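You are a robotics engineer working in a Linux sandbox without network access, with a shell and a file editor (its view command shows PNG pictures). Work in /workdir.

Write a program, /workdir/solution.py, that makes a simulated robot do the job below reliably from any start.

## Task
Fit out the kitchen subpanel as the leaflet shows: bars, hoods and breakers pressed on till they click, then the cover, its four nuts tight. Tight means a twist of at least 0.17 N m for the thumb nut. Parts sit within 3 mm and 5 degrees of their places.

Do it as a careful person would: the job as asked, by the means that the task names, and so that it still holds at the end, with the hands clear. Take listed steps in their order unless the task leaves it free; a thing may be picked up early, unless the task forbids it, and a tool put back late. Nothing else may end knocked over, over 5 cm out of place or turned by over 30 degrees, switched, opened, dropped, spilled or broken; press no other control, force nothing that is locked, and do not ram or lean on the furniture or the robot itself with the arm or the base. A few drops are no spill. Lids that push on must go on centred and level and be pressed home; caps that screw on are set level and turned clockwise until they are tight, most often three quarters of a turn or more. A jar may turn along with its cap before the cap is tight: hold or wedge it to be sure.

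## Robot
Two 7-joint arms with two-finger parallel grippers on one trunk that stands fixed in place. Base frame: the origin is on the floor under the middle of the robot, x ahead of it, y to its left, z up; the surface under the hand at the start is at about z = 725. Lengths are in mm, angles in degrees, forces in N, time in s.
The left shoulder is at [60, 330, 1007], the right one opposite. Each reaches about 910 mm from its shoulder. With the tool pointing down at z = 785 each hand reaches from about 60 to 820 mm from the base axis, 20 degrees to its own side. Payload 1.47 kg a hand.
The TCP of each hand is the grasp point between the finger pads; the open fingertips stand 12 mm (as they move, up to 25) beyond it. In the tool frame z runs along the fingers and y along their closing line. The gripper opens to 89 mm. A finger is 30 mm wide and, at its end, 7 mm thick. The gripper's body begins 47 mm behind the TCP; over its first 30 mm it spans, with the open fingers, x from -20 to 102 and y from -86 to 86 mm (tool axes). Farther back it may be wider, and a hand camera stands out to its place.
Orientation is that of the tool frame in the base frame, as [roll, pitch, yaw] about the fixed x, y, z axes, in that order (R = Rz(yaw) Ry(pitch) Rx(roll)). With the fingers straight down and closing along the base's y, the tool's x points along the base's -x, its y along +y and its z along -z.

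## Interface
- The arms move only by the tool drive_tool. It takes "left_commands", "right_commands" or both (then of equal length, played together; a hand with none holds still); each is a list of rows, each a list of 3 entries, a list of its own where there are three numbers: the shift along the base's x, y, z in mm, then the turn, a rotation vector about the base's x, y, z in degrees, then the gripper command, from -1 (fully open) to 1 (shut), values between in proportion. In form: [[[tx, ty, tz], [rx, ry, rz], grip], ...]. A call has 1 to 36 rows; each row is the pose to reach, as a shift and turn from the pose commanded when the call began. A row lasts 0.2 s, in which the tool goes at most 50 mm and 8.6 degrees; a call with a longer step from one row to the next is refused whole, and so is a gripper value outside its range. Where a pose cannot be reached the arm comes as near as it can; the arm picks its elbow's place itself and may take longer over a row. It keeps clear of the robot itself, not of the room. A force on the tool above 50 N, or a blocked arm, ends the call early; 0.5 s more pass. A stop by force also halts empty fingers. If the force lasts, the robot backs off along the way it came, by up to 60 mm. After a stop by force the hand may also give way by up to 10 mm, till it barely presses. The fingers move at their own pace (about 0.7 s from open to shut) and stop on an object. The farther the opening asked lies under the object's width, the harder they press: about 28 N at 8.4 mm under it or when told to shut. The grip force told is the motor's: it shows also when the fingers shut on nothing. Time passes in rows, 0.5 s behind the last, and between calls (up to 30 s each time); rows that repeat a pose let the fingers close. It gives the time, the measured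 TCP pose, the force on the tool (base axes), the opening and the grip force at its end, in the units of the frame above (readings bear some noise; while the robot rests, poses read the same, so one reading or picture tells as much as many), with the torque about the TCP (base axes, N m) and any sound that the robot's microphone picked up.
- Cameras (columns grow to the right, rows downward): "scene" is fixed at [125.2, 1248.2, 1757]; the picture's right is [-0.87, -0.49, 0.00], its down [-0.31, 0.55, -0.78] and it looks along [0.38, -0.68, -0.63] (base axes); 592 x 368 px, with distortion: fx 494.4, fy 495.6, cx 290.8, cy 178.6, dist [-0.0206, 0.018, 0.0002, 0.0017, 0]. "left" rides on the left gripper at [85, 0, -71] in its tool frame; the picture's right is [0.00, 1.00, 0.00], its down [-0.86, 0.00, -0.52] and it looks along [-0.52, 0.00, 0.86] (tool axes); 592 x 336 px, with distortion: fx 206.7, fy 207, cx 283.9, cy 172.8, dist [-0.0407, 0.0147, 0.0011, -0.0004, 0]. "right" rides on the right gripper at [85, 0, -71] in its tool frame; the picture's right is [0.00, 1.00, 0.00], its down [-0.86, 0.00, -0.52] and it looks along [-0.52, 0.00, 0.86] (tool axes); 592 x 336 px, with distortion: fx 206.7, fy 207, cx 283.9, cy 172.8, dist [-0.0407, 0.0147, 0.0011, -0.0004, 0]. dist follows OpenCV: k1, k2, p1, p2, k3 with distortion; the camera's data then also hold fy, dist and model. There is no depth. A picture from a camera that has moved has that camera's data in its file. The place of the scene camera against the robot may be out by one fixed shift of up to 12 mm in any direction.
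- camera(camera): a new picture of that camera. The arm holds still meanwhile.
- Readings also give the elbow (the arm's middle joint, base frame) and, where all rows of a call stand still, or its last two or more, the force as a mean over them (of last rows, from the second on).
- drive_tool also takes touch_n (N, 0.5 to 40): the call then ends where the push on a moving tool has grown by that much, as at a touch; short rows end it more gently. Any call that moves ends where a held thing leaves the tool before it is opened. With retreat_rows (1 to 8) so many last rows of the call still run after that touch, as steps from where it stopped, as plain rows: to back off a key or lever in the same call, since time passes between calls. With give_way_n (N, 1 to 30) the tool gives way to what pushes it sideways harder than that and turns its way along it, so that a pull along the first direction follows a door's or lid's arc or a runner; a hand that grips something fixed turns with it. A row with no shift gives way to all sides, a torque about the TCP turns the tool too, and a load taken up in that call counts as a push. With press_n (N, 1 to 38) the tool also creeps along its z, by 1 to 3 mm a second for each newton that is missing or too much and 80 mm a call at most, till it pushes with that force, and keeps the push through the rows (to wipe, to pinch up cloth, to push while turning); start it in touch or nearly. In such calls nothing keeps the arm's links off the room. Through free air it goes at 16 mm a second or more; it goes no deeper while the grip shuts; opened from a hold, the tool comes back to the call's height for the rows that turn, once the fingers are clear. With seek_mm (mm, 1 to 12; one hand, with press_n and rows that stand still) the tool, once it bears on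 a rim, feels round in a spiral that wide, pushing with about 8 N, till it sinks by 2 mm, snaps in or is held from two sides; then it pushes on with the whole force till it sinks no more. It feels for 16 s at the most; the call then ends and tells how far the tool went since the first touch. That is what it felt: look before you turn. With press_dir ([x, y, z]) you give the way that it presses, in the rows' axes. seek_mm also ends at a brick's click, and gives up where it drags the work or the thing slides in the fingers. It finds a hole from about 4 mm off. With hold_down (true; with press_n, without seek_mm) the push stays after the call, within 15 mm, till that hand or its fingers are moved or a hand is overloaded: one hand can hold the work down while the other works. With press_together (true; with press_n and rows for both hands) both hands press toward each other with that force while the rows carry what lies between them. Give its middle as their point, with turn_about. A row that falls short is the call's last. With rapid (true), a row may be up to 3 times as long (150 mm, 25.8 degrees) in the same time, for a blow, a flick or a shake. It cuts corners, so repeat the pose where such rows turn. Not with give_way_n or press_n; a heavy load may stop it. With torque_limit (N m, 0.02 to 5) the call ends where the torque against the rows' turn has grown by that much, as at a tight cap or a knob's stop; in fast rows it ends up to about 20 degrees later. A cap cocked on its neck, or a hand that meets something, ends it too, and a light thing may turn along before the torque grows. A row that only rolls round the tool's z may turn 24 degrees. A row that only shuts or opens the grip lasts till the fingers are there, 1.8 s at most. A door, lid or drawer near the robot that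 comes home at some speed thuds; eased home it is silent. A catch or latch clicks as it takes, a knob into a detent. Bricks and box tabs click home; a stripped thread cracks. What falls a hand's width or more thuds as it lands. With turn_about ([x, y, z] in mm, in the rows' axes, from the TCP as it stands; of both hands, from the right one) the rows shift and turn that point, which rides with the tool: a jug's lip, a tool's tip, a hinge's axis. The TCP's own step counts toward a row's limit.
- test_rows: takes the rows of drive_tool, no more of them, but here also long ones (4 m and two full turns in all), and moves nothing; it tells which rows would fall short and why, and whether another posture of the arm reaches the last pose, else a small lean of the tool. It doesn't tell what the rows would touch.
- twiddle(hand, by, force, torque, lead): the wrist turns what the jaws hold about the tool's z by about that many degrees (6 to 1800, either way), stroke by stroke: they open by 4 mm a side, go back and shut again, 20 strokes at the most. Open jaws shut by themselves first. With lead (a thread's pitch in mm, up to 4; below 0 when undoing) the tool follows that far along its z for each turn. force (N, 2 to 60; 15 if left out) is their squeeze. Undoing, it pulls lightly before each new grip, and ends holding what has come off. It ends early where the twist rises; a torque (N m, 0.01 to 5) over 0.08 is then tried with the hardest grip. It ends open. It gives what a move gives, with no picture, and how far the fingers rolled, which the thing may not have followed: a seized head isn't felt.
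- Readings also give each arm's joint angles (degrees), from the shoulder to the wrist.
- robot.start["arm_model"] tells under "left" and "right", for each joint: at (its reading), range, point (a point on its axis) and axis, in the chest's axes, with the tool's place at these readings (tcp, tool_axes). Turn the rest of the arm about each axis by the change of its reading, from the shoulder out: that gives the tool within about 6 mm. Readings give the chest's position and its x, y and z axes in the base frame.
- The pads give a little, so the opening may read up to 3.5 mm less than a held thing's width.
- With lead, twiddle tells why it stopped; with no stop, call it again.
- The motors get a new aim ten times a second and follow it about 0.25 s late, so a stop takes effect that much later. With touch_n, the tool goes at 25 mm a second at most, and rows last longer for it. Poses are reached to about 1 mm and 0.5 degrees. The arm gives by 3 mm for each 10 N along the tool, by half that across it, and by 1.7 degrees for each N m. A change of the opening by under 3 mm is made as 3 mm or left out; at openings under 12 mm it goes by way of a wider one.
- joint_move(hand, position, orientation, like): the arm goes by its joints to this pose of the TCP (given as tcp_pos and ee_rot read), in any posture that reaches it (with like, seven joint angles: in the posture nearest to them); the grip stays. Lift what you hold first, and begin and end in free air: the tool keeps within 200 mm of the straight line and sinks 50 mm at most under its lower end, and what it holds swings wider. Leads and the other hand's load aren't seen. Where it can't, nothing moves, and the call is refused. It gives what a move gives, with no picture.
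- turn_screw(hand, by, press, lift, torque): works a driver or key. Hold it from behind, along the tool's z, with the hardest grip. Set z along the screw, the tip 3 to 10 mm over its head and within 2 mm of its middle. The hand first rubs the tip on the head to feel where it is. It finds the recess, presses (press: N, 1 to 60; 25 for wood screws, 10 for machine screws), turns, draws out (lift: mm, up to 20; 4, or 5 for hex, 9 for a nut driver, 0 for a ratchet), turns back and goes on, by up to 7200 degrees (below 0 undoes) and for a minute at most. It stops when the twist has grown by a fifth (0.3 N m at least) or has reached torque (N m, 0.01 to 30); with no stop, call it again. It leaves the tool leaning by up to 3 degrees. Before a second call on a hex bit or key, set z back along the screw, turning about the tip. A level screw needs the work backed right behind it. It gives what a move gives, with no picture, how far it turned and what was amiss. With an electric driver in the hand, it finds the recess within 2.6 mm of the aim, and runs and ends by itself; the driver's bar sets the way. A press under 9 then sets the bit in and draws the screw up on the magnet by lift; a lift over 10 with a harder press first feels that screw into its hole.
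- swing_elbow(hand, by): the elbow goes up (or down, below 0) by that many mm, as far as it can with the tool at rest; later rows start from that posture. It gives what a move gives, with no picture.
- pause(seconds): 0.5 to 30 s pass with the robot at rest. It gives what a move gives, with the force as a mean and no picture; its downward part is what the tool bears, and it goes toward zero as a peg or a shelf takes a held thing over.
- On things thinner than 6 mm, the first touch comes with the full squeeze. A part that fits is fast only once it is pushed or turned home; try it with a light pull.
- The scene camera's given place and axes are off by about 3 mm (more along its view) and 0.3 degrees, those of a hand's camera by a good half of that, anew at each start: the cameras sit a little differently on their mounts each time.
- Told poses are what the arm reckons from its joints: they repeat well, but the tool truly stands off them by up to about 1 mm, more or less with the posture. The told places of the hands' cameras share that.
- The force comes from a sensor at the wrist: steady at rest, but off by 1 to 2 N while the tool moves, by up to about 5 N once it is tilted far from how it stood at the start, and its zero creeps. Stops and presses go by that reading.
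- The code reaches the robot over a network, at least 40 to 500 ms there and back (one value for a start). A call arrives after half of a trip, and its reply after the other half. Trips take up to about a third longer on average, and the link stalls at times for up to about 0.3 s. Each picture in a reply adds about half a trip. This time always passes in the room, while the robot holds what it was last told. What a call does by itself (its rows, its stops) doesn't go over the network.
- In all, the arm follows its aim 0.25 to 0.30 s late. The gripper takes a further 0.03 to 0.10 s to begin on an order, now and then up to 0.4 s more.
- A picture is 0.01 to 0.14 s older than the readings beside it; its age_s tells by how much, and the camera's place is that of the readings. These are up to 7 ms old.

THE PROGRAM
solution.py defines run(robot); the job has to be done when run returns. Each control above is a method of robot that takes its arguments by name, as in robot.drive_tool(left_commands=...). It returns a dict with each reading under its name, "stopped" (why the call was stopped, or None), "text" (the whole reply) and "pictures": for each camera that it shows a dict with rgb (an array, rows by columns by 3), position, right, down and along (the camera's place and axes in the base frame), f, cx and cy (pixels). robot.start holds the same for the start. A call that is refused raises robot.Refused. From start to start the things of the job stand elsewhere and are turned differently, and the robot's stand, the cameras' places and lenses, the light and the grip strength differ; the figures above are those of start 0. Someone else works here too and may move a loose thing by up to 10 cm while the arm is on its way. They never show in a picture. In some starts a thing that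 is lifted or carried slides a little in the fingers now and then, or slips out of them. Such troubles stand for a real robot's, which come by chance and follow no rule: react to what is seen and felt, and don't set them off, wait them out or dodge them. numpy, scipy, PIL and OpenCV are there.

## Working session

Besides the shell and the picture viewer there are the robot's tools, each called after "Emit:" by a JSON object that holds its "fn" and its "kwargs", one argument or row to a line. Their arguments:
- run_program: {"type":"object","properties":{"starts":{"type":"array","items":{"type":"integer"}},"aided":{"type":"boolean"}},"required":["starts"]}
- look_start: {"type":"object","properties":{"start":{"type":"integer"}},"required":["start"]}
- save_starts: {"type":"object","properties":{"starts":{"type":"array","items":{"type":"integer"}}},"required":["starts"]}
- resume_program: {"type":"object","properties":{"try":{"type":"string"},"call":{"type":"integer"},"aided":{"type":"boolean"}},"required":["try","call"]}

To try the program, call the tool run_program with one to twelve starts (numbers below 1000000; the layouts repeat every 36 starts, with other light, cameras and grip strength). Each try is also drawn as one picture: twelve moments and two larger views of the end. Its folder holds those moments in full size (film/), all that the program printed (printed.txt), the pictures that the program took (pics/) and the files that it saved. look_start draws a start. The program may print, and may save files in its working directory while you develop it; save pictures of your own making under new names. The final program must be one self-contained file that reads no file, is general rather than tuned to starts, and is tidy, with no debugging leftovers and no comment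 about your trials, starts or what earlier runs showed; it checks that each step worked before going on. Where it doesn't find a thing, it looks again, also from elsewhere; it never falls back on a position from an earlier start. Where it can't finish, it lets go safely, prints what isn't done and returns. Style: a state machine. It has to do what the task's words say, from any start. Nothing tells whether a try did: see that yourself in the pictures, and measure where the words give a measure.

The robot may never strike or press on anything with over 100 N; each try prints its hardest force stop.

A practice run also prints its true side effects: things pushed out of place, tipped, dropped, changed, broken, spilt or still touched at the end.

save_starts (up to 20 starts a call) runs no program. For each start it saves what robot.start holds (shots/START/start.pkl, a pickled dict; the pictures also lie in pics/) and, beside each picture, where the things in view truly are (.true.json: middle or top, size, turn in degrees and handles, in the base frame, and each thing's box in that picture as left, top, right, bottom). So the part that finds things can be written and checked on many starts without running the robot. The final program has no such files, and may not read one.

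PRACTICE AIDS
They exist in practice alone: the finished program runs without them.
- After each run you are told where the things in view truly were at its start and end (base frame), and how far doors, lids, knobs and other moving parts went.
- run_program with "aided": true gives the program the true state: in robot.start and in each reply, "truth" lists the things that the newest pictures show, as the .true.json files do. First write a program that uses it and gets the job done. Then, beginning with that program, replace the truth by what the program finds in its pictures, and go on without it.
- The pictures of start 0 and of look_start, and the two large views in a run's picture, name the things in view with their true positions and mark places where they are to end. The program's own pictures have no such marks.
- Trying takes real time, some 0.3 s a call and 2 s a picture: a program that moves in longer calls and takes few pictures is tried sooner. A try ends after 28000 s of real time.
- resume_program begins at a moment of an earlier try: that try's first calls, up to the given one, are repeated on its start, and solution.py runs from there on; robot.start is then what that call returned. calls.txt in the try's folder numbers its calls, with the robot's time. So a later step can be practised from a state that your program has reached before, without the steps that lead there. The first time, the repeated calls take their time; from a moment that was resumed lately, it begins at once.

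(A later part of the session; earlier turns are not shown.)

```bash
cd /workdir; cat src/p4*.py
```

```text
# ---------------------------------------------------------------- the hands

CARRY_HEIGHT = BENCH + 96
PLAY = 12


class Setback(Exception):
    """A step did not work: the hands withdraw and the bench is surveyed anew."""


def upright_tool(at, camera_side=0.0, lean=0.0):
    """The tool pointing down with its camera toward a heading, and leaning toward the camera."""
    return shift(at) @ spin(camera_side) @ frame((180, 0, 0)) @ frame((0, lean, 0))


def subdivided(poses, step=40.0, turn=7.5):
    """Poses along a path, after its first, that are no farther apart than a step and a turn."""
    poses = np.asarray(poses)
    turns = turn_of(poses[1:] @ inverse(poses[:-1]))
    shifts = np.diff(poses[:, :3, 3], axis=0)
    lengths = np.maximum(norm(shifts, axis=1) / step, norm(turns, axis=1) / turn) + 1e-6
    marks = np.append(0, lengths.cumsum())
    along = np.interp(np.linspace(0, marks[-1], int(marks[-1]) + 2)[1:], marks, np.arange(len(marks)))
    index = np.minimum(along.astype(int), len(turns) - 1)
    part = (along - index)[:, None]
    result = frame(turns[index] * part) @ poses[index]
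    result[:, :3, 3] = poses[index, :3, 3] + shifts[index] * part
    return result


class Hand:
    """One arm with its gripper and camera. Both hands share the robot's latest readings."""

    def __init__(self, robot, name, readings):
        self.robot, self.name, self.readings = robot, name, readings
        self.side = 1 if name == "left" else -1
        self.shoulder = np.add(readings["chest position"], (60, self.side * 330, 0))
        self.home = upright_tool((400, 40 + self.side * 540, 940))
        self.other = self.load = self.grasp = self.wood = None
        self.command, self.clicks, self.offset = -1.0, 0, np.zeros(3)

    def reading(self, name):
        return np.array(self.readings[f"{self.name}_{name}"], float)

    @property
    def pose(self):
        pose = shift(self.reading("tcp_pos"))
        pose[:3, :3] = Rotation.from_euler("xyz", self.reading("ee_rot"), degrees=True).as_matrix()
        return pose

    @property
    def body(self):
        """The boxes of the hand and its load, in the tool frame."""
        load = self.load.shape.boxes.at(inverse(self.grasp.pose)) if self.load else Boxes()
        return gripper(self.reading("opening")) + load

    def call(self, control, **arguments):
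        reply = getattr(self.robot, control)(**arguments)
        self.readings.update(reply)
        heard = str(reply.get("heard"))
        self.clicks += heard.count("snap") + heard.count("click") - heard.count("pop")
        if self.load:
            self.load.pose = self.pose @ inverse(self.grasp.pose)
        return reply

    def hold(self, thing, grasp):
        self.load, self.grasp = thing, grasp
        thing.pose = self.pose @ inverse(grasp.pose)

    def holds(self, width):
        return -4.5 < self.reading("opening") - width < 3

    # The arm is reckoned as lying in the plane of its shoulder and the tool's axis.

    def outward(self, at, axis):
        line = at - self.shoulder
        return line - (line * axis).sum(-1, keepdims=True) * axis

    def roll(self, tools):
        outward = self.outward(tools[..., :3, 3], tools[..., :3, 2])
        return -heading(np.einsum("...i,...ij->...j", outward, tools[..., :3, :3]))

    def strain(self, tools):
        """How awkward the tool's poses are for the arm; infinite out of reach."""
        at, axis = tools[..., :3, 3], tools[..., :3, 2]
        across, along = norm(self.outward(at, axis), axis=-1), ((at - self.shoulder) * axis).sum(-1)
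        wrist, roll, tilt = np.hypot(across - 76, along - 247), np.abs(self.roll(tools)), tilt_of(tools)
        strain = 3 * ramp(wrist, 590, 636) ** 2 + 3 * ramp(wrist, 360, 260) ** 2 + 3 * ramp(across, 330, 170)
        strain += roll / 200 + 3 * ramp(roll + tilt / 2, 110, 165) + (tilt / 30) ** 2
        fine = (wrist < 636) & (wrist > 260) & (across > 170) & (roll + tilt / 2 < 165) & (tilt < 62)
        return np.where(fine, strain, np.inf)

    def between(self, start, goal):
        """Poses from one to the other, along which the wrist stays within its range."""
        part = np.linspace(0, 1, 25)[:, None]
        at, axis = ((1 - part) * start[:3, k] + part * goal[:3, k] for k in (3, 2))
        first = self.roll(start)
        if abs(first) > 140 and np.allclose(start, self.pose):
            wrist = -self.side * self.reading("joint angles")[6]
            first = wrist + wrap(first - wrist)
        axis = unit(axis)
        return from_axes(unit(self.outward(at, axis)), axis, at) @ spin(np.linspace(first, self.roll(goal), 25))

    def route(self, start, goal, obstacles):
        """A path that rises over the things on the bench and keeps off the obstacles, as a list of legs."""
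        body, middle = self.body, (start[:3, 3] + goal[:3, 3]) / 2
        needed = min(15, body.gap([start, goal], obstacles).min() - 1)
        for detour in (None, (500, middle[1], middle[2]), (470, self.side * 330, 900)):
            stops = [start, goal]
            if detour is not None:
                stops[1:1] = [self.moved(start, detour), self.moved(goal, detour)]
            path = np.concatenate([self.between(first, second) for first, second in zip(stops, stops[1:])])
            path = raised(path, np.maximum(CARRY_HEIGHT - body.lowest(path), 0))
            if body.gap(path, obstacles).min() > needed:
                legs = [[start, path[0]], path, [path[-1], goal]]
                return [leg for leg in legs if not np.allclose(leg[0], leg[-1], atol=1e-3) or leg is path]
        raise Setback(f"no free way for the {self.name} hand")

    def moved(self, tool, at):
        """The tool at another place, with the same roll and lean."""
        return from_axes(unit(self.outward(np.array(at), tool[:3, 2])), tool[:3, 2], at) @ spin(self.roll(tool))

    def rows(self, start, poses):
        rows, last = [], np.zeros(3)
        for pose, turn in zip(poses, turn_of(poses @ inverse(start))):
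            last = min(turn, turn - 360 * unit(turn), key=lambda vector: norm(vector - last))
            rows.append([(pose[:3, 3] - start[:3, 3]).tolist(), last.tolist(), self.command])
        return {f"{self.name}_commands": rows}

    def can_reach(self, *goals):
        """Whether the robot says that the tool can go to these poses, one after the other."""
        stops = [self.pose, *goals]
        path = np.concatenate([self.between(first, second)[3::3] for first, second in zip(stops, stops[1:])])
        return f"{self.name} hand would fall short" not in self.robot.test_rows(**self.rows(stops[0], path))

    def drive(self, poses, **options):
        """Follows the poses; tells why it was stopped, if it was."""
        start = self.pose
        for first in range(0, len(poses), 36):
            stopped = self.call("drive_tool", **self.rows(start, poses[first:first + 36]), **options)["stopped"]
            if stopped:
                return stopped
            start = poses[first:first + 36][-1]
        return None

    def follow(self, legs, step=40.0):
        """Moves through free air, with a rest at each corner and a short last step, on which the arm lands precisely."""
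        goal = legs[-1][-1]
        poses = np.concatenate([[self.pose]] + [np.concatenate([subdivided(leg, step), leg[-1:]]) for leg in legs])[:-1]
        stopped = self.drive(np.concatenate([poses[1:-1], subdivided(poses[-2:], 6, 1.5)[-2:]]))
        if stopped:
            raise Setback(stopped)
        self.check_arrival(goal, 15)

    def check_arrival(self, goal, slack):
        if norm(self.pose[:3, 3] - goal[:3, 3]) > slack or norm(turn_of(self.pose @ inverse(goal))) > 5:
            raise Setback(f"the {self.name} hand fell short")

    def unwind(self):
        """Takes the hand home by the arm's joints, into the plainest posture."""
        at = self.home[:3, 3]
        like = [-self.side * heading(at - self.shoulder), -15, 0, 130, 0, 60, -self.side * float(self.roll(self.home))]
        angles = Rotation.from_matrix(self.home[:3, :3]).as_euler("xyz", degrees=True)
        self.call("joint_move", hand=self.name, position=at.tolist(), orientation=angles.tolist(), like=like)

    def move(self, goal):
        self.follow([[self.pose, goal]], 25.0)

    def feel(self, *path, force=4.0):
        """Moves slowly along the path, up to a touch; tells whether there was one."""
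        touched = bool(self.drive(subdivided([self.pose, *path], 4.8), touch_n=force))
        if not touched:
            self.check_arrival(path[-1], 5)
        return touched

    def stay(self, rows=1, **options):
        return self.drive(np.tile(self.pose, (rows, 1, 1)), **options)

    def aim_fingers(self, opening):
        """Sets the opening that the fingers take on during the next move."""
        self.command = float(np.clip(1 - 2 * opening / FULLY_OPEN, -1, 1))

    def set_fingers(self, opening):
        self.aim_fingers(opening)
        self.stay()

    def let_go(self, play=PLAY):
        width, self.load = self.grasp.width, None
        self.set_fingers(width + play)

    def bear(self, force, rows=5, **options):
        """Presses straight down with a force, giving way sideways."""
        return self.stay(rows, press_n=force, press_dir=[0, 0, -1], **(options or {"give_way_n": 1}))

    def press(self, force, clicks):
        """Presses down until there have been that many clicks or up to the force, and eases off again."""
        for target in (12, 22, 30, 38):
            if self.clicks < clicks:
                self.bear(min(force, target))
        for _ in range(5):
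            push = self.reading("contact_force")[2]
            if self.clicks >= clicks or push > force - 3:
                break
            self.drive(np.tile(raised(self.pose, -0.2 * (force - push) - 0.6), (2, 1, 1)))
        self.ease()

    def ease(self):
        """Lets a push on the work die away, slowly enough to give way sideways."""
        for target in np.arange(min(self.reading("contact_force")[2] - 9, 38), 3, -9):
            self.bear(float(target), 2)
        self.bear(1.5, 4)

    def picture(self):
        return self.call("camera", camera=self.name)["pictures"][self.name]

    def view(self, picture, tool, hands):
        distance = (np.abs((inverse(hands.poses) @ np.append(picture["position"], 1))[:, :3]) - hands.halves).max(1)
        hands = Boxes(hands.poses[distance > 12], hands.halves[distance > 12])
        return View(picture, tool[:3, :3] @ self.offset, hands, self.wood)

    def shoot(self):
        """A picture, with the tool's pose and the boxes of both hands at that moment."""
        picture = self.picture()
        return picture, self.pose, sum((gripper(hand.reading("opening")).at(hand.pose) for hand in (self, self.other)), Boxes())

    def look(self):
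        return self.view(*self.shoot())
```

```bash
cd /workdir; cat src/p5*.py
```

```text
# ---------------------------------------------------------------- planning

EASY_REACH = 697
DROP = 11.5


@dataclass
class Plan:
    """A hand takes a thing by a grasp and brings it to a goal, perhaps by way of the other hand."""
    cost: float
    thing: Thing
    hand: Hand
    pose: np.ndarray
    grasp: Grasp
    goal: np.ndarray
    seat: tuple = None
    site: np.ndarray = None
    second: Grasp = None

    def tool_poses(self):
        """The poses that each hand has to reach."""
        if self.site is None:
            return {self.hand: [self.pose @ self.grasp.pose, self.goal @ self.grasp.pose]}
        taking = self.site @ self.second.pose
        return {self.hand: [self.pose @ self.grasp.pose, self.site @ self.grasp.pose],
                self.hand.other: [backed(taking, 130), taking, self.goal @ self.second.pose]}


def grasps_of(thing):
    """The ways to hold a thing. A stray part is pinched from above as it lies, if need be with less play."""
    shape, grasps = thing.shape, []
    if not thing.astray or shape is COVER:
        return shape.grasps
    leans = frame(grid(steps(30, 15), steps(45, 15), [0]))
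    tools = inverse(thing.pose) @ (upright_tool(thing.middle, np.arange(0, 360, 15))[:, None] @ leans).reshape(-1, 4, 4)
    x, y, z = np.moveaxis((shape.skin[0] - shape.middle) @ tools[:, :3, :3], -1, 0)
    _, across, along = np.moveaxis(shape.skin[1] @ tools[:, :3, :3], -1, 0)
    faces = [ramp(side * across, 0.5, 1) * ramp(np.abs(along), 0.6, 0.1) for side in (-1, 1)]
    for offset, depth in itertools.product(steps(shape.radius + 5, 7), (6, 10, 15, 22)):
        strip = np.abs(x - offset) < 14
        tip = np.where(strip, z, 1e3).min(1) + depth
        pinched = strip & (z < tip[:, None])
        low, high = np.where(pinched, y, 1e3).min(1), np.where(pinched, y, -1e3).max(1)
        area = shape.step ** 2 * np.minimum(*[(pinched * face * (np.abs(y - end[:, None]) < 5)).sum(1)
                                              for face, end in zip(faces, (low, high))])
        for k in np.flatnonzero((area > 25) & (high - low < FULLY_OPEN - 8)):
            width, middle = 2 * np.ceil((high - low)[k] / 2), (low + high)[k] / 2
            pose = tools[k] @ shift((offset, middle, tip[k] - fingertip(width)))
            cost = 300 / area[k] + np.hypot(offset, middle) / 15 + 30 / depth
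            grasps += [Grasp(pose, width, cost), Grasp(pose, width - PLAY / 2, cost + 5)]
    return grasps


class Planner:
    """Finds the easiest way to get a part to its seat, or else nearer to that.

    graze: by how much the hand may brush other things; lane: where nothing is to be put down.
    """

    SITES = frame(grid([-15, 0, 15], [-20, 0], [-30, 0, 30])[:, None], grid([520], [-220, -110, 0, 110], [870])).reshape(-1, 4, 4)

    def __init__(self, job, graze=0.0):
        self.job, self.hands, self.panel, self.graze = job, job.hands, job.panel, graze
        self.lane = Boxes()

    def obstacles(self, thing):
        return boxes_of(other for other in self.job.things if other is not thing)

    def crowding(self, tools, widths, obstacles):
        """A cost for the nearness of the open hand to the obstacles; infinite where it would hit them or the bench."""
        cost = np.full(len(tools), np.inf)
        for width in np.unique(widths):
            body = gripper(width, width + PLAY)
            index = np.flatnonzero((widths == width) & (body.lowest(tools) > BENCH + 2))
            gap = body.gap(tools[index], obstacles, 15, -self.graze) + self.graze
            cost[index] = np.where(gap > 1, 16 / (np.abs(gap) + 2) - 0.9, np.inf)
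        return cost

    def ratings(self, places, grasps, obstacles, lift=0.0):
        """Cost of holding a thing, as an array over the hands, its places and the grasps."""
        tools = places[:, None] @ np.array([grasp.pose for grasp in grasps])
        widths = np.broadcast_to([grasp.width for grasp in grasps], tools.shape[:2])
        cost = np.array([hand.strain(tools) for hand in self.hands]) + [grasp.cost for grasp in grasps]
        open_ones = np.isfinite(cost).any(0)
        near = self.crowding(tools[open_ones], widths[open_ones], obstacles)
        if lift:
            near = np.minimum(near, 8 + self.crowding(raised(tools[open_ones], lift), widths[open_ones], obstacles))
        cost[:, open_ones] += near
        for hand, tool in self.job.failures:
            alike = (norm(tools[..., :3, 3] - tool[:3, 3], axis=-1) < 15) & ((tools * tool)[..., :3, :3].sum((-1, -2)) > 2.9)
            cost[self.hands.index(hand)] += 4 * alike
        return cost

    def picks(self, thing):
        """The best pick of a thing by each hand and grasp: its cost, and the thing's pose among its like turns."""
        places = thing.pose @ thing.shape.turns[:1 if thing.astray else None]
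        cost = self.ratings(places, grasps_of(thing), self.obstacles(thing))
        return cost.min(1), places[cost.argmin(1)]

    def fittings(self, shape, seat):
        """The same for holding a part in its seat."""
        places = self.panel.pose @ shift(seat) @ shape.turns
        fits = np.array([grasp.fits for grasp in shape.grasps])
        grasps = [grasp for grasp in shape.grasps if grasp.fits]
        cost = np.full((2, len(places), len(fits)), np.inf)
        cost[..., fits] = self.ratings(places, grasps, boxes_of([self.panel, self.job.leaflet]), DROP * bool(shape.push))
        cost[..., fits] += [tilt_of(grasp.pose) / 10 for grasp in grasps]
        return cost.min(1), places[cost.argmin(1)]

    def first_in_reach(self, plans):
        for plan in sorted(plans, key=lambda plan: plan.cost)[:10]:
            short = [(hand, tools) for hand, tools in plan.tool_poses().items() if not hand.can_reach(*tools)]
            if not short:
                return plan
        return None

    def next_move(self, steps_left):
        """A plan that gets a stray back onto the bench, the enclosure into reach, or a part toward its seat."""
        strays = [thing for thing in self.job.loose if thing.astray]
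        later = [seat for step in steps_left for _, seat in step]
        seats = later if steps_left[0][0][0] is COVER else [seat for _, seat in steps_left[0]]
        self.lane, plan = self.swept(self.pull(later, later)[0]), None
        if strays:
            return self.set_aside(strays, self.hands) or self.drag(strays)
        if self.shortfall(seats, np.zeros((1, 3)))[0] > 8:
            move, in_the_way = self.pull(seats, later)
            self.lane += self.swept(move)
            if move.any():
                plan = self.set_aside(in_the_way, self.hands) or self.wall_grip(move)
        for shape, seat in steps_left[0]:
            plan = plan or self.fit(shape, seat)
        return plan

    def fit(self, shape, seat):
        """A plan that fits one of the parts of this shape, or that prepares for it."""
        fit_cost, goals = self.fittings(shape, seat)
        things = [thing for thing in self.job.loose if thing.shape is shape and thing.pose is not None]
        picks, plans = {thing: self.picks(thing) for thing in things}, []
        for thing, (cost, poses) in picks.items():
            total = cost + fit_cost
            for h, k in cheapest(total, 5):
                plans.append(Plan(total[h, k], thing, self.hands[h], poses[h, k], shape.grasps[k], goals[h, k], seat))
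        if not (shape.small or shape.large) and min([plan.cost for plan in plans], default=np.inf) > fit_cost.min() + 8:
            for thing in sorted(things, key=lambda thing: picks[thing][0].min())[:2]:
                plans += self.hand_overs(thing, *picks[thing], fit_cost, goals, seat)
        takers = [hand for hand, cost in zip(self.hands, fit_cost.min(1)) if cost < fit_cost.min() + 4]
        return self.first_in_reach(plans) or self.set_aside(things, takers, True) or self.make_room(things, takers)

    def hand_overs(self, thing, pick_cost, poses, fit_cost, goals, seat):
        grasps, plans = thing.shape.grasps, []
        for h, giver in enumerate(self.hands):
            firsts = np.array([k for k, in cheapest(pick_cost[h], 80)], int)
            for j, in cheapest(fit_cost[1 - h], 24):
                second = grasps[j]
                for k, gap in list(zip(*self.compatible(grasps, firsts, second)))[:12]:
                    sites = self.sites(thing.shape, giver, grasps[k], second)
                    cost = giver.strain(sites @ grasps[k].pose) + giver.other.strain(sites @ second.pose)
                    cost += 2 * (self.panel.shape.bounds.at(self.panel.pose).hide(1e4 * Z, sites[:, :3, 3] * (X + Y) + BENCH * Z))
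                    total = pick_cost[h, k] + fit_cost[1 - h, j] + cost.min() / 2 + 20 / gap
                    if np.isfinite(total):
                        plans.append(Plan(total, thing, giver, poses[h, k], grasps[k], goals[1 - h, j], seat,
                                          sites[cost.argmin()], second))
        return plans

    @staticmethod
    def compatible(grasps, firsts, second):
        """Those of the first grasps that leave room for the second hand to come and the first to go, with their gaps."""
        taker = gripper(second.width, second.width + PLAY).at(second.pose)
        poses, gaps = np.array([grasp.pose for grasp in grasps]), np.full(len(grasps), np.inf)
        widths = np.array([grasp.width for grasp in grasps])
        for coming, going in ((0, 0), (30, 0), (0, 30)):
            for width in np.unique(widths[firsts]):
                index = firsts[widths[firsts] == width]
                tools = shift(coming * second.pose[:3, 2]) @ backed(poses[index], going)
                gaps[index] = np.minimum(gaps[index], gripper(width, width + PLAY).gap(tools, taker, 12))
            firsts = firsts[gaps[firsts] > 4]
        return firsts, gaps[firsts]

    def sites(self, shape, giver, first, second):
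        """Poses of a part between the hands, with the two tools in a V."""
        own, other = first.pose[:3, 2], second.pose[:3, 2]
        up, left = -unit(own + other + 1e-3), unit(other - own + 1e-3) * giver.side
        return self.SITES @ inverse(from_axes(unit(np.cross(left, up)), up, shape.middle))

    def free_spots(self, thing):
        """Places on the bench with room for the thing, and a cost for each."""
        low, high = self.job.area
        radius = norm(np.sort(thing.shape.bounds.halves[0])[1:])
        spots = grid(*[np.arange(low[k] + radius + 10, high[k] - radius, 20) for k in (0, 1)], [BENCH + 5])
        post = Boxes(np.eye(4), (0, 0, 60))
        room = post.gap(shift(spots), self.obstacles(thing) + self.lane, radius + 60) - radius
        spots = spots[(room > 10) & ~self.job.taken(spots, radius)] * (X + Y)
        return spots, 60 / (post.gap(shift(spots + BENCH * Z), self.obstacles(thing), radius + 60) - radius + 1) - 1

    def set_aside(self, things, takers, improve=False, held_by=None):
        """A plan that puts one of the things down elsewhere, as well placed as can be for a hand that fits it."""
        plans = []
        for thing in things:
            shape, obstacles = thing.shape, self.obstacles(thing)
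            spots, spot_cost = self.free_spots(thing)
            spot_cost += norm(spots - thing.middle * (X + Y), axis=1) / 300
            places = shift(spots)[:, None, None] @ spin(np.arange(0, 360, 30))[:, None] @ thing.rests
            cost = self.prospect(shape, places, takers)
            if improve:
                cost[cost > self.prospect(shape, thing.pose, takers) - 0.5] = np.inf
            cost += spot_cost[:, None, None]
            grasps = [held_by.grasp] if held_by else grasps_of(thing)
            if not grasps:
                continue
            ends = thing.rests @ np.array([grasp.pose for grasp in grasps])[:, None]
            lowest = np.array([gripper(grasp.width, grasp.width + PLAY).lowest(end) for grasp, end in zip(grasps, ends)])
            falls = np.maximum(BENCH + 2.5 - lowest, 0)
            fall_cost = np.where((falls < 16) & (tilt_of(ends) < 62), falls, np.inf)
            if held_by:
                picks = [(0, held_by, thing.pose, 0)]
            else:
                outlook = (cost.min((0, 1), initial=np.inf) + fall_cost + (tilt_of(ends) / 30) ** 2).min(1)
                pick_cost, poses = self.picks(thing)
                picks = [(pick_cost[h, k], self.hands[h], poses[h, k], k) for h, k in cheapest(pick_cost + outlook, 40)]
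            for first, hand, pose, k in picks:
                grasp, usable = grasps[k], np.isfinite(fall_cost[k])
                goals = raised(places[:, :, usable], falls[k, usable]).reshape(-1, 4, 4)
                total = (cost + fall_cost[k])[:, :, usable].ravel() + hand.strain(goals @ grasp.pose) + first
                best = np.array(cheapest(total, 12), int).ravel()
                total = total[best] + self.crowding(goals[best] @ grasp.pose, np.full(len(best), grasp.width), obstacles)
                plans += [Plan(total[j], thing, hand, pose, grasp, goals[best[j]]) for j, in cheapest(total, 5 if held_by else 1)]
        return self.first_in_reach(plans)

    def prospect(self, shape, poses, takers):
        """A rough cost of fitting a part that lies in these poses: lying down, it goes by the other hand."""
        middles, upright = poses[..., :2, :3] @ shape.middle + poses[..., :2, 3], poses[..., 2, 2]
        passed = (upright < 0.9) & (not shape.small)
        distance = np.min([np.where(passed, norm(middles - hand.other.shoulder[:2], axis=-1),
                                    norm(middles - hand.shoulder[:2], axis=-1)) for hand in takers], 0)
        height = poses[..., 2, :3] @ shape.middle + poses[..., 2, 3] - BENCH
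        return np.maximum(distance - 600, 0) / 12 + (1 - upright) * (20 if shape.small else 3) + height / 15

    def drag(self, things):
        """A plan that drags one of the larger things under the shut fingertips, toward where it can be taken."""
        legs = np.array([0, 5, 10, 15, 20, 35, 55, 80, 105])
        ends = np.tile(grid(np.union1d(-legs, legs), np.union1d(-legs, legs), [0]), (2, 1))
        corners = ends * np.repeat([X, Y], len(ends) // 2, 0)
        paths = np.r_[np.linspace(0 * ends, corners, 6), np.linspace(corners, ends, 6)] @ self.panel.pose[:3, :3].T
        lengths, leans, plans = np.abs(ends).sum(1), frame(grid(steps(15, 15), steps(15, 15), [0])), []
        for thing in filter(lambda thing: 30 < thing.shape.radius < 100, things):
            obstacles, middles = self.obstacles(thing), (thing.middle + paths[-1])[:, :2]
            gaps = thing.shape.boxes.gap(shift(paths + 3 * Z) @ thing.pose, obstacles, 1).reshape(paths.shape[:2])
            free = (gaps > gaps[0] - 1.5).all(0) & corners.any(1) & ((middles > self.job.area[0]) & (middles < self.job.area[1])).all(1)
            ways = np.array(cheapest(np.where(free, lengths, np.inf), 160), int).ravel()
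            takings = grasps_of(thing)
            takings = takings[::2 * (len(takings) // 8000) + 1]
            outlook = [self.ratings(shift([end]) @ thing.pose, takings, obstacles).min() for end in paths[-1, ways]]
            outlook += lengths[ways] / 30 + 4 * (corners != ends).any(1)[ways]
            places, outlook = shift(paths[5, ways[np.argsort(outlook)[:12]]]) @ thing.pose, np.sort(outlook)[:12]
            top = np.append(thing.middle[:2], boxes_of([thing]).corners()[..., 2].max())
            grasps = [Grasp(inverse(thing.pose) @ backed(tool @ shift(off * X), fingertip(0)), 0.0, abs(off) / 4)
                      for turn in range(0, 360, 15) for tool in upright_tool(top, turn) @ leans for off in (0, -9, 9)]
            cost = self.ratings(np.concatenate([[thing.pose], (thing.pose + places) / 2, places]), grasps, obstacles)
            cost = cost[:, :1] + np.maximum(*np.split(cost[:, 1:], 2, 1)) + outlook[:, None]
            plans += [Plan(cost[h, j, k], thing, self.hands[h], thing.pose, grasps[k], places[j]) for h, j, k in cheapest(cost, 5)]
        return self.first_in_reach(plans)

    def make_room(self, things, takers):
        """A plan that gets things out of a place where they can't be taken as needed, or that clears it."""
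        neighbours = [other for other in self.job.loose if other not in things and other.pose is not None
                      and not other.shape.large and other.shape.boxes.gap(other.pose, boxes_of(things), 60)[0] < 50]
        self.lane += boxes_of(things).grown(50)
        return self.set_aside(things, takers) or self.drag(things) or self.set_aside(neighbours, self.hands)

    def shortfall(self, seats, moves):
        """How far the worst of the seats is out of easy reach after each move of the enclosure."""
        points = apply(self.panel.pose, seats)[:, :2] + moves[:, None, :2]
        return np.min([norm(points - hand.shoulder[:2], axis=2) for hand in self.hands], 0).max(1) - EASY_REACH

    def swept(self, move):
        return sum((ENCLOSURE.bounds.at(shift(move * part) @ self.panel.pose) for part in (0.15, 0.4, 0.7, 1)), Boxes())

    def pull(self, seats, later):
        """The best move of the enclosure that brings the seats into reach, and the things in its way."""
        moves = grid(np.arange(-170, 1, 10), steps(80, 10), [0])
        corners = ENCLOSURE.bounds.at(self.panel.pose).corners()[0, :, :2] + moves[:, None, :2]
        moves = moves[(corners.min(1) > self.job.area[0] - 10).all(1) & (corners.max(1) < self.job.area[1] + 10).all(1)]
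        cost = norm(moves, axis=1) + 20 * np.maximum(self.shortfall(seats, moves), 0)
        rest = self.shortfall(later, moves)
        cost += np.where(rest > 0, 30 + rest, 0)
        others, blocks = [thing for thing in self.job.things if thing is not self.panel and thing.pose is not None], []
        for thing in others:
            poses = shift(moves * np.linspace(0, 1, 6)[:, None, None]) @ self.panel.pose
            gaps = ENCLOSURE.bounds.gap(poses, boxes_of([thing])).reshape(6, -1)
            blocks.append(gaps.min(0) < np.minimum(gaps[0] - 1, 6))
            cost += blocks[-1] * 300 if thing.shape.large else blocks[-1] * 50 + (gaps[-1] < 22) * 25
        best = cost.argmin()
        return moves[best], [thing for thing, block in zip(others, blocks) if block[best] and not thing.shape.large]

    def wall_grip(self, move):
        """A plan that holds the enclosure by a long wall for that move."""
        grasps = [Grasp(upright_tool((x, y, 47 + fingertip(3)), turn), 3.0, abs(x) / 30)
                  for x in steps(80, 20) for y in (-103.6, 103.6) for turn in (0, 180)]
        places = np.array([self.panel.pose, shift(move) @ self.panel.pose])
        cost = self.ratings(places, grasps, self.obstacles(self.panel)).sum(1)
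        return self.first_in_reach([Plan(cost[h, k], self.panel, self.hands[h], places[0], grasps[k], places[1])
                                    for h, k in cheapest(cost, 6)])


def cheapest(costs, count):
    """Indices of the lowest finite costs."""
    order = np.argsort(costs, axis=None)[:count]
    return list(zip(*np.unravel_index(order[np.isfinite(costs.ravel()[order])], costs.shape)))
```

```bash
cd /workdir; head -c 29000 src/p6*.py
```

```text
# ---------------------------------------------------------------- the job

VIEWPOINTS = [
    {"right": [(415, -330), (665, -330), (665, -80), (415, -80)],
     "left": [(415, 660), (665, 660), (665, 420), (665, 170), (415, 170), (415, 420)]},
    {"right": [(540, -420), (740, -200), (540, -200), (540, 40)], "left": [(540, 540), (740, 300), (540, 300)]},
]
TAKEN = (3, 0.5, 0.5, 0.2, 0.3, 0.2), grid(steps(5, 1), [0], [0], [0], [0], [0])
CARRIED = (0.6, 0.5, 4, 0.2, 1.5, 0.2), grid([0], [0], np.arange(-3, 13), [0], steps(9, 1.5), [0])
THREAD = 6
SEATED = 5
TWIST = 0.28
MOST_SETBACKS = 9
MOST_PLANS = 25


class Job:
    """The state machine: each state is a method that does its step and returns the next state."""

    def __init__(self, robot):
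        self.refusal = robot.Refused
        readings = dict(robot.start)
        self.hands = [Hand(robot, name, readings) for name in HANDS]
        self.hands[0].other, self.hands[1].other = reversed(self.hands)
        self.panel, self.leaflet = Thing(ENCLOSURE), Thing(LEAFLET)
        self.loose = [Thing(shape) for step in STEPS for shape, _ in step]
        self.steps = [list(step) for step in STEPS]
        self.area = self.plan = self.lost = None
        self.failures, self.blocked = [], []
        self.setbacks = self.plans = self.clicks = 0
        self.outdated = False

    def run(self):
        state = self.survey
        while state:
            state = self.step(state)

    def step(self, state):
        try:
            return state()
        except (Setback, self.refusal) as trouble:
            print(f"Setback in {state.__name__}: {trouble}")
            self.setbacks += 1
            if state in (self.give_up, self.finish):
                return None
            return self.recover if self.setbacks <= MOST_SETBACKS else self.give_up

    @property
    def things(self):
        return [self.panel, self.leaflet, *self.loose]

    @property
    def missing(self):
        return [thing for thing in self.things if thing.pose is None]

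    @property
    def holder(self):
        return next((hand for hand in self.hands if hand.load), None)

    def taken(self, spots, radius):
        return (norm(spots[:, None, :2] - np.reshape(self.blocked, (-1, 2)), axis=2) < radius + 60).any(1)

    # ---- moving and looking

    def travel(self, hand, goal):
        obstacles = boxes_of([self.leaflet]) + hand.other.body.at(hand.other.pose)
        hand.follow(hand.route(hand.pose, goal, obstacles), 25 if hand.load else 40)
        if hand.load and not hand.holds(hand.grasp.width):
            raise Setback(f"the {hand.load.shape.name} slipped out")

    def park(self, hand):
        if norm(hand.pose[:3, 3] - hand.home[:3, 3]) > 20:
            self.travel(hand, hand.home)
            if (np.abs(hand.reading("joint angles")).take([0, 2]) > (100, 30)).any():
                hand.unwind()

    def hover(self, hand, tool):
        """Brings the hand over a pose, clear of everything on the bench."""
        self.park(hand.other)
        self.travel(hand, raised(tool, max(CARRY_HEIGHT - hand.body.lowest(tool), 0)))

    def descend(self, hand, tool):
        """Lines the hand up over a pose and lowers it; gives the height left where something was in the way."""
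        lined_up = raised(tool, max(hand.pose[2, 3] - tool[2, 3] - 3, 0))
        touched = hand.feel(lined_up, tool)
        return hand.pose[2, 3] - tool[2, 3] if touched else 0.0

    def rise(self, hand):
        height = CARRY_HEIGHT - hand.body.lowest(hand.pose)
        if height > 1:
            hand.move(raised(hand.pose, height))

    def relocate(self, thing, view):
        """Refines the pose of a thing on the bench; tells whether the view shows it about where it was."""
        others = [other for other in self.things if other is not thing]
        tries = level_moves(5, 1, steps(2, 1) * np.degrees(1.5 / thing.shape.radius))
        pose, met = align(thing.shape, thing.pose, [view], boxes_of(others, "cores"), LYING, tries=tries)
        gain, seen, _ = Matcher([view], boxes_of(others)).score(thing.shape, pose[None], [view])[:, 0]
        if met < 0.3 or gain < -0.1 * seen:
            return False
        thing.pose = thing.shape.settled(pose)
        return True

    def measure_grasp(self, hand, view, freedom):
        """Measures how the load sits in the fingers: off their middle when just taken, or slid down when carried."""
        part, tool = hand.load, hand.pose
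        blockers = boxes_of([self.panel], "cores") if freedom is TAKEN else Boxes()
        pose, met = align(part.shape, part.pose, [view], blockers, freedom[0], tool[:3, :3], freedom[1])
        if met >= 0.25:
            hand.hold(part, replace(hand.grasp, pose=inverse(pose) @ tool))
        return met >= 0.25

    def check_grasp(self, hand, view):
        if not self.measure_grasp(hand, view, CARRIED):
            raise Setback(f"the {hand.load.shape.name} doesn't sit in the fingers as it should")

    def check_panel(self, view):
        if not self.relocate(self.panel, view):
            raise Setback("the enclosure is not where it was")

    def look_over_bench(self, viewpoints):
        views = []
        for hand in self.hands[::-1]:
            self.park(hand.other)
            hand.aim_fingers(FULLY_OPEN)
            shots = []
            for x, y in viewpoints[hand.name]:
                self.travel(hand, upright_tool((x, y, 945), 0, 31))
                shots.append(hand.shoot())
            if hand.wood is None:
                hand.offset = np.median([OpenFingers.camera_offset(picture, tool) for picture, tool, _ in shots], 0)
                hand.wood = np.median([np.log(rgb[0] / rgb[2]) for rgb in (hand.view(*shot).bench + 5 for shot in shots)])
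            views += [hand.view(*shot) for shot in shots]
        return views

    def look_closely(self, place):
        """Views from six points over a place."""
        views = []
        eyes = apply(place, [(-100, -45, 0), (0, -45, 0), (100, -45, 0), (100, 45, 0), (0, 45, 0), (-100, 45, 0)])
        hand = min(self.hands, key=lambda hand: norm(eyes - hand.shoulder, axis=1).max())
        self.park(hand.other)
        hand.aim_fingers(FULLY_OPEN)
        for eye in eyes:
            outward = (eye - hand.shoulder) * (X + Y)
            at = hand.shoulder * (X + Y) + unit(outward) * np.clip(norm(outward) - 50, 340, EASY_REACH - 15) + 885 * Z
            self.travel(hand, upright_tool(at, heading(outward), 8))
            views.append(hand.look())
        return views

    # ---- states

    def survey(self):
        """Looks over the bench with both hands, and again from elsewhere while anything is missing."""
        views, last_pose = [], self.panel.pose
        for hand in self.hands:
            hand.unwind()
        for viewpoints in VIEWPOINTS:
            views += self.look_over_bench(viewpoints)
            for thing in self.things:
                thing.pose, thing.astray = None, False
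            detect([self.panel], [], views)
            if self.panel.pose is None:
                self.panel.pose = last_pose
            detect(self.things[1:], [self.panel], views)
            if not self.missing:
                break
        if self.panel.pose is None or self.leaflet.pose is None:
            raise Setback("not found: " + ", ".join(thing.shape.name for thing in self.missing))
        if self.area is None:
            corners = boxes_of([self.panel, *self.loose]).corners().reshape(-1, 3)[:, :2]
            self.area = np.array([corners.min(0), corners.max(0)])
        self.blocked, self.outdated = [], False
        return self.search if self.missing else self.choose

    def search(self):
        """Looks for a part that has fallen into the enclosure, or onto other things near where it was lost."""
        lost = self.lost or self.panel
        thing = max(self.missing, key=lambda thing: (thing.shape is lost.shape, thing.shape.radius))
        known = [other for other in self.things if other.pose is not None]
        best = 0.9 if thing.shape.colour == "grey" else 0.6
        for place in self.panel.pose, shift(lost.middle):
            backdrops = [Backdrop(view, known) for view in self.look_closely(place)]
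            merit, pose = find_stray(thing.shape, backdrops, boxes_of(known))
            if merit > best:
                best, thing.pose, thing.astray = merit, pose, True
            if best > 1:
                break
        return self.choose

    def choose(self):
        """Plans the next move: a part toward its seat, or the enclosure into reach."""
        if not self.steps:
            return self.finish
        if self.outdated:
            return self.survey
        for hand in self.hands:
            self.park(hand)
        self.plans += 1
        if self.plans > MOST_PLANS:
            return self.give_up
        self.plan = next(filter(None, (Planner(self, graze).next_move(self.steps) for graze in (0, 2, 4))), None)
        if not self.plan:
            raise Setback(f"no way to go on with the {self.steps[0][0][0].name}")
        return self.fish if self.plan.thing.astray else self.pick

    def pick(self):
        plan = self.plan
        hand, thing, width = plan.hand, plan.thing, plan.grasp.width
        thing.pose = plan.pose
        if plan.seat:
            plan.goal = inverse(self.panel.pose) @ plan.goal
        if plan.seat and thing.shape is COVER:
            hand.aim_fingers(width + PLAY)
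            self.hover(hand, self.panel.pose @ plan.goal @ plan.grasp.pose)
            self.check_panel(hand.look())
        hand.aim_fingers(width + PLAY if width else 0)
        self.hover(hand, thing.pose @ plan.grasp.pose)
        if not self.relocate(thing, hand.look()):
            raise Setback(f"the {thing.shape.name} is not where it was")
        if norm(thing.middle - apply(plan.pose, thing.shape.middle)) > 4:
            return self.choose
        tool = thing.pose @ plan.grasp.pose
        self.failures.append((hand, tool))
        if self.descend(hand, tool) > 3:
            raise Setback(f"something is in the way at the {thing.shape.name}")
        if not width:
            return self.drag
        hand.set_fingers(0)
        if not hand.holds(width):
            hand.set_fingers(width + PLAY)
            raise Setback(f"the fingers missed the {thing.shape.name}")
        self.failures.pop()
        hand.hold(thing, replace(plan.grasp, pose=plan.grasp.pose @ shift((inverse(tool) @ hand.pose)[:3, 3] * (X + Z))))
        if thing is self.panel:
            return self.pull
        self.measure_grasp(hand, hand.look(), TAKEN)
        return self.put_down if not plan.seat else self.insert if plan.site is None else self.hand_over

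    def fish(self):
        """Takes a stray part as it comes between the fingers, and lifts it gently in case it is caught."""
        plan = self.plan
        hand, thing, width = plan.hand, plan.thing, plan.grasp.width
        tool, self.outdated = thing.pose @ plan.grasp.pose, True
        self.failures.append((hand, tool))
        hand.aim_fingers(width + PLAY if width else 0)
        self.hover(hand, backed(tool, 70))
        touched = hand.feel(backed(tool, 70), tool)
        if norm(hand.pose[:3, 3] - tool[:3, 3]) > 12:
            hand.move(backed(tool, 70))
            raise Setback(f"something is in the way at the fallen {thing.shape.name}")
        if not width:
            return self.drag
        if touched:
            hand.bear(4, 3)
        hand.set_fingers(0)
        tool, opening = hand.pose, hand.reading("opening")
        hand.hold(thing, Grasp(inverse(thing.pose) @ tool, opening + 1))
        if opening < 6 or (hand.feel(raised(tool, 70), force=9) and hand.feel(backed(hand.pose, 70), force=9)):
            hand.feel(tool)
            hand.let_go(6)
            hand.move(backed(tool, 70))
            raise Setback(f"the fallen {thing.shape.name} doesn't come out")
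        return self.put_down

    def drag(self):
        plan, hand = self.plan, self.plan.hand
        if not hand.feel(raised(hand.pose, -10)):
            raise Setback(f"the fingertips missed the {plan.thing.shape.name}")
        goal = shift((plan.goal - plan.pose)[:3, 3]) @ hand.pose
        hand.drive(subdivided([hand.pose, goal], 4), press_n=5, press_dir=[0, 0, -1])
        hand.move(backed(hand.pose, 40))
        self.rise(hand)
        return self.survey

    def pull(self):
        hand = self.holder
        goal = shift((self.plan.goal - self.plan.pose)[:3, 3]) @ hand.pose
        hand.drive(subdivided([hand.pose, goal], 4.8), touch_n=30)
        hand.stay(4, give_way_n=1)
        hand.let_go()
        self.rise(hand)
        self.check_panel(hand.look())
        return self.choose

    def hand_over(self):
        plan, giver = self.plan, self.holder
        taker, part, width = giver.other, giver.load, plan.second.width
        self.travel(giver, plan.site @ giver.grasp.pose)
        self.check_grasp(giver, giver.look())
        taker.aim_fingers(width + PLAY)
        self.travel(taker, backed(part.pose @ plan.second.pose, 130))
        taker.move(backed(part.pose @ plan.second.pose, 60))
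        try:
            tries = grid(steps(3, 1), steps(3, 1), steps(3, 1), [0], [0], [0])
            pose, met = align(part.shape, part.pose, [taker.look()], Boxes(), (2, 2, 2, 0.5, 1.5, 0.5), giver.pose[:3, :3], tries)
            if met < 0.25:
                raise Setback(f"the {part.shape.name} is not seen in the other hand")
            tool = pose @ plan.second.pose
            if taker.feel(backed(tool, 52), tool):
                raise Setback("the hands touched")
            taker.set_fingers(0)
            if not taker.holds(width):
                raise Setback(f"the fingers missed the {part.shape.name}")
        except Setback:
            taker.set_fingers(width + PLAY)
            taker.move(backed(taker.pose, 70))
            raise
        giver.let_go()
        taker.hold(part, plan.second)
        self.measure_grasp(taker, taker.look(), TAKEN)
        giver.move(backed(giver.pose, 110))
        return self.insert

    def put_down(self):
        hand = self.holder
        part, goal = hand.load, self.plan.goal
        self.hover(hand, goal @ hand.grasp.pose)
        if not self.outdated:
            self.check_grasp(hand, hand.look())
        if part.astray:
            self.descend(hand, raised(goal @ hand.grasp.pose, -25))
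        elif self.descend(hand, raised(goal @ hand.grasp.pose, -8)) > 18:
            self.blocked.append(part.middle[:2])
            raise Setback(f"something lies where the {part.shape.name} was to go")
        hand.let_go()
        part.pose = part.shape.settled(part.pose)
        self.outdated |= not np.allclose(goal[2], self.plan.pose[2], atol=0.5)
        self.rise(hand)
        return self.choose

    def insert(self):
        """Lowers the held part into its seat, feeling round for it where it catches."""
        hand, goal = self.holder, self.plan.goal
        part = hand.load
        heights = np.arange(4, 90, 2)
        near = part.shape.boxes.gap(raised(goal, heights), self.panel.shape.boxes, 4) < 3.5
        entry = heights[near].max(initial=4) + 4
        crowded = gripper(hand.grasp.width).gap(goal @ hand.grasp.pose, self.panel.shape.boxes)[0] < 0.5
        end, slack = (THREAD, 3.3) if part.shape is NUT else (DROP * crowded, SEATED)

        def tool(height):
            return raised(self.panel.pose @ goal @ hand.grasp.pose, height)

        def height():
            return (inverse(self.panel.pose) @ part.pose)[2, 3] - goal[2, 3]

        def sight():
            view = hand.look()
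            self.check_grasp(hand, view)
            if part.shape is not COVER:
                self.check_panel(view)

        self.hover(hand, tool(0))
        self.clicks = hand.clicks + 1
        sight()
        if self.descend(hand, tool(entry)):
            raise Setback(f"something is in the way of the {part.shape.name}")
        for _ in range(3):
            sight()
            self.descend(hand, tool(end if crowded else end - 2.5))
            if height() > end + slack:
                hand.bear(6)
            if height() > end + slack and not crowded:
                hand.bear(10, seek_mm=4)
            if height() < end + slack:
                return self.screw if part.shape is NUT else self.lay if part.shape is COVER else self.push if crowded else self.press
            hand.move(raised(hand.pose, entry - height()))
        raise Setback(f"the {part.shape.name} doesn't go into its seat")

    def press(self):
        hand = self.holder
        hand.press(38, self.clicks)
        return self.push if hand.clicks < self.clicks else self.leave

    def push(self):
        """Presses the part home with the fingertips."""
        hand = self.holder
        part, (top, opening) = hand.load, hand.load.shape.push
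        seat = self.panel.pose @ self.plan.goal
        side = 180 * (hand.grasp.pose[0, 0] < 0)
        tool = seat @ upright_tool((0, 0, top + fingertip(opening)), side)
        hand.let_go(10)
        hand.move(raised(hand.pose, 25))
        hand.aim_fingers(opening)
        hand.move(raised(tool, 25))
        hand.feel(raised(tool, -3))
        hand.press(47, self.clicks)
        if hand.clicks < self.clicks:
            raise Setback(f"the {part.shape.name} doesn't click")
        return self.leave

    def lay(self):
        """Makes sure that the cover lies flat, with all four studs through it."""
        hand = self.holder
        hand.bear(8)
        self.check_grasp(hand, hand.look())
        hand.ease()
        holes = np.c_[STUDS, np.zeros(4)]
        if (apply(hand.load.pose, holes) - apply(self.panel.pose @ self.plan.goal, holes))[:, 2].max() > 7:
            raise Setback("the cover hangs on a stud")
        return self.leave

    def screw(self):
        """Runs the nut down its stud until the twist tells that it is tight."""
        hand, turned, stopped = self.holder, 0, None
        at = apply(self.panel.pose, self.plan.seat) + (THREAD + 3.5 + fingertip(hand.grasp.width)) * Z
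        hand.let_go()
        hand.move(upright_tool(at, heading(hand.pose[:3, 0])))
        for _ in range(4):
            if not stopped and turned < 540 * THREAD:
                reply = hand.call("twiddle", hand=hand.name, by=1800, lead=1.0, torque=TWIST)
                turned, stopped = turned + abs(reply["fingers rolled"]), reply["stopped"]
        hand.aim_fingers(hand.reading("opening"))
        if "torque" not in str(stopped) or turned < 180 * THREAD:
            raise Setback(f"the nut isn't tight after {turned:.0f} degrees: {stopped}")
        return self.leave

    def leave(self):
        plan = self.plan
        hand = plan.hand if plan.site is None else plan.hand.other
        if hand.load:
            hand.let_go()
        self.rise(hand)
        self.loose.remove(plan.thing)
        self.panel.shape = self.panel.shape.joined(plan.thing.shape, plan.seat)
        self.steps[0].remove((plan.thing.shape, plan.seat))
        self.steps = [step for step in self.steps if step]
        self.setbacks = self.plans = 0
        return self.choose

    def recover(self):
        """Withdraws the hands and puts down what they hold, so that the bench can be surveyed again."""
        self.outdated = True
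        for hand in self.hands:
            if hand.load and (hand.load is self.panel or not hand.holds(hand.grasp.width)):
                self.lost = replace(hand.load)
                hand.let_go()
            self.rise(hand)
        hand = self.holder
        if not hand:
            return self.survey
        self.park(hand.other)
        self.plan = Planner(self).set_aside([hand.load], self.hands, held_by=hand)
        if not self.plan:
            raise Setback(f"no place to put the {hand.load.shape.name} down")
        return self.put_down

    def give_up(self):
        print("Not done:", ", ".join(shape.name for step in self.steps for shape, _ in step))
        hand = self.holder
        if hand:
            hand.feel(raised(hand.pose, BENCH - 3 - hand.body.lowest(hand.pose)))
            hand.let_go()
        return self.finish

    def finish(self):
        for hand in self.hands:
            self.park(hand)
        if not self.steps:
            print("The subpanel is fitted out.")
        return None


def run(robot):
    Job(robot).run()
```

```bash
cd /workdir; tail -c +29001 src/p6*.py
```

```text
(no output)
```

```bash
cd /workdir; cat dev/build.py; ls dev; cat dev/ed.py; cat dev/hooks.py 2>/dev/null | head -150; ls runs | tail -30
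```

```text
import sys
src=''.join(open(f'/workdir/src/p{k}.py').read() for k in range(1,7))
a=dict(x.split('=',1) for x in sys.argv[1:])
if 'final' not in a:
    src+=open('/workdir/dev/tail.py').read()+f"RESUME = {a.get('resume')!r}\nSTOP = lambda job: {a.get('stop','()')}\n"
if 'script' in a: src+=open(a['script']).read()
open(a.get('out','/workdir/solution.py'),'w').write(src)
alldet.sh
arm32.py
base.py
build.py
col.py
det36.py
e1.py
e2.py
e3.py
ed.py
errs.py
ev.sh
fing.py
fing2.py
fitdims.py
flip.py
geo.py
ik.py
kin.py
lg.sh
lib.py
mont.py
nuts.py
sheet.py
sim.py
small.py
strays.py
stuck.py
tail.py
tdet.py
tf.py
tf2.py
tfp.py
tg.py
truth.py
ts.py
tse.py
tsm.py
tsv.py
x1.py
x2.py
x3.py
x4.py
x5.py
xc.py
y1.py
y2.py
y3.py
y4.py
y5.py
y6.py
def sub(f,a,b):
    f=f'/workdir/src/p{f}.py' if isinstance(f,int) else f
    s=open(f).read(); assert s.count(a)==1,(f,a[:60],s.count(a)); open(f,'w').write(s.replace(a,b))
def cut(f,a,z,b):
    """replace from a up to (not including) z"""
    f=f'/workdir/src/p{f}.py' if isinstance(f,int) else f
    s=open(f).read(); assert s.count(a)==1,(f,a[:60],s.count(a)); i=s.index(a); j=s.index(z,i+1) if z else len(s); open(f,'w').write(s[:i]+b+s[j:])
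021_start106
021_start107
022_start48
022_start49
022_start50
022_start51
022_start52
022_start53
022_start54
022_start55
022_start56
022_start57
022_start58
022_start59
023_start36
023_start37
023_start38
023_start39
023_start40
023_start41
023_start42
023_start43
023_start44
023_start45
023_start46
023_start47
024_start60
024_start61
024_start62
024_start63
```

```bash
cd /workdir; cat dev/sim.py; cat dev/y4.py; cat dev/lg.sh dev/ev.sh; cat dev/lib.py
```

```text
"""Offline dry run of the planner on detected layouts: moves are taken as done."""
import sys,pickle,time
exec(''.join(open(f'/workdir/src/p{k}.py').read() for k in range(1,7))+open('/workdir/dev/tail.py').read())
class R:
    Refused=KeyError
    start={'chest position':[0,0,1007.],'left_tcp_pos':[400,580,940],'right_tcp_pos':[400,-500,940],'left_ee_rot':[180,0,0],'right_ee_rot':[180,0,0],'left_opening':50,'right_opening':50}
    def test_rows(s,**k): return {}
def layout(s,job):
    for t,(n,P) in zip(job.things,pickle.load(open(f'/workdir/lay/{s}.pkl','rb'))): t.pose=P
V='-v' in sys.argv
if __name__=='__main__':
  for s in [int(a) for a in sys.argv[1:] if a.isdigit()]:
    job=Job(R()); layout(s,job); t0=time.time(); out=[]
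    c=boxes_of([job.panel,*job.loose]).corners().reshape(-1,3)[:,:2]; job.area=np.array([c.min(0),c.max(0)])
    while job.steps:
        try: st=job.choose()
        except Setback as e: out.append(f'FAIL {e}'); break
        if st!=job.pick: out.append('GIVEUP'); break
        p=job.plan
        if V: print(describe(p))
        n=p.thing.shape.name; n=''.join(w[0] for w in n.split()).upper()
        if p.seat:
            out.append(f"{n}{'' if p.site is None else '>'}{p.hand.name[0]}{p.cost:.0f}")
            job.loose.remove(p.thing); job.panel.shape=job.panel.shape.joined(p.thing.shape,p.seat); job.steps[0].remove((p.thing.shape,p.seat)); job.steps=[x for x in job.steps if x]; job.plans=0
        else:
            out.append(f"[{'' if p.grasp.width else 'DRAG'}{n.lower()}{p.hand.name[0]}{p.cost:.0f}{(p.goal-p.pose)[:2,3].round() if p.thing is job.panel else ''}]"); p.thing.pose=p.goal
    print(s,f'{time.time()-t0:.0f}s',' '.join(out),flush=True)

def which(robot):
    return min(range(36), key=lambda s: norm(np.subtract(pickle.load(open(f'/workdir/shots/{s}/start.pkl', 'rb'))['left_tcp_pos'], robot.start['left_tcp_pos'])))
def experiment(job, state):
    s = which(job.hands[0].robot); rng = np.random.default_rng(s + SEED)
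    S = [x for st in STEPS for x in st]
    order = SETS[s % 4]; job.steps = [[S[k]] for k in order]; done = set(); print('start', s, order)
    _insert = Job.insert
    def insert(job):
        hand = job.holder; part = hand.load; key = len(job.steps)
        if key in done: return _insert(job)
        done.add(key)
        off = (rng.uniform(-60, 60), rng.uniform(-90, 20), 0) if part.shape is COVER else (rng.uniform(-140, 140), rng.uniform(-85, 85), 0)
        at = apply(job.panel.pose, off)
        tool = job.panel.pose @ job.plan.goal @ hand.grasp.pose
        tool = shift(at - apply(job.panel.pose, job.plan.seat)) @ tool @ spin(rng.uniform(-25, 25))
        while np.isinf(hand.strain(tool)): tool = shift(unit(hand.shoulder - at) * (X + Y) * 10) @ tool
        job.hover(hand, tool); hand.set_fingers(hand.grasp.width + 20)
        raise Setback(f'DROP {part.shape.name} {np.array(off)}')
    Job.insert = insert
    return state
SEED = 0
SETS = [[0, 1, 2], [4, 5, 7], [11, 12, 13], [3, 2, 1]]
# usage: lg.sh run from to : compact log between call numbers
awk -v a=$2 -v b=$3 '{n=($1=="==")?$2:$1; if(n ~ /^[0-9]+$/) cur=n; if(cur>=a && cur<=b) print}' /workdir/runs/$1/log.txt | sed -E 's/ +/ /g; s/\[ /[/g; s/ T \[[^]]*\]//; s/ real [0-9]+ cpu [0-9]+//; s/\. /. /g' | if [ -z "$4" ]; then sed -E 's/ q \[[^]]*\]//'; else cat; fi | sed -E "s/stopped in row ([0-9]+) .(left|right) hand.: the force on the tool changed.*/TOUCH\1/; s/the (left|right) tool went since the first touch/went/; s/.press_n.: /P/; s/.touch_n.: /T/; s/, .give_way_n.: / G/; s/, .seek_mm.: / S/; s/stopped in row [0-9]+ .(left|right) hand./STOP/" | cut -c1-${5:-240}
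bash /workdir/dev/lg.sh $1 $2 $3 | grep -v -E 'joint0|== [0-9]+ (choose|leave|recover|press)' | awk '/== [0-9]+ survey/{s=1; print} /^\[\(/{s=0; next} !s' | grep -v -E ' drive([0-9]+) \[[^]]*\] F \[[^]]*\] o [0-9.]+ $' | grep -v -E '\{P[0-9.]+ G1\} .* o [0-9.]+ $' | sed -E 's/; the commanded pose is now the measured one//; s/ F \[[^]]*\]//; s/\{T4.0\}/T/' | cut -c1-${4:-200}
import sys,glob,pickle,time
exec(''.join(open(f'/workdir/src/p{k}.py').read() for k in range(1,7))+open('/workdir/dev/tail.py').read())
class R:
    Refused=KeyError
    start={'chest position':[0,0,1007.],'left_tcp_pos':[400,580,940],'right_tcp_pos':[400,-500,940],'left_ee_rot':[180,0,0],'right_ee_rot':[180,0,0],'left_opening':50,'right_opening':50}
    def test_rows(s,**k): return {}
Job.park=lambda s,h:None
def state(run,n):
    job,name=load(sorted(glob.glob(f'/workdir/runs/{run}/j{n:04d}_*.pkl'))[0],R()); job.hands[0].readings.update(R.start); return job
def shot(run,n):
    d=load(f'/workdir/runs/{run}/s{n:04d}.pkl',R()); h=Hand(R(),d['hand'],R.start); h.offset,h.wood=d['offset'],d['wood']; d['view']=h.view(*d['shot']); d['tool']=d['shot'][1]; return d
def gam(v): return (255*(np.clip(v.rgb,0,255)[...,::-1]/255)**.7).astype(np.uint8)
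def crop(v,c,n=70,z=3,im=None):
    return cv2.resize(cv2.getRectSubPix(gam(v),(n,n),tuple(map(float,v.project(np.array(c,float))))),None,fx=z,fy=z,interpolation=cv2.INTER_CUBIC)
```

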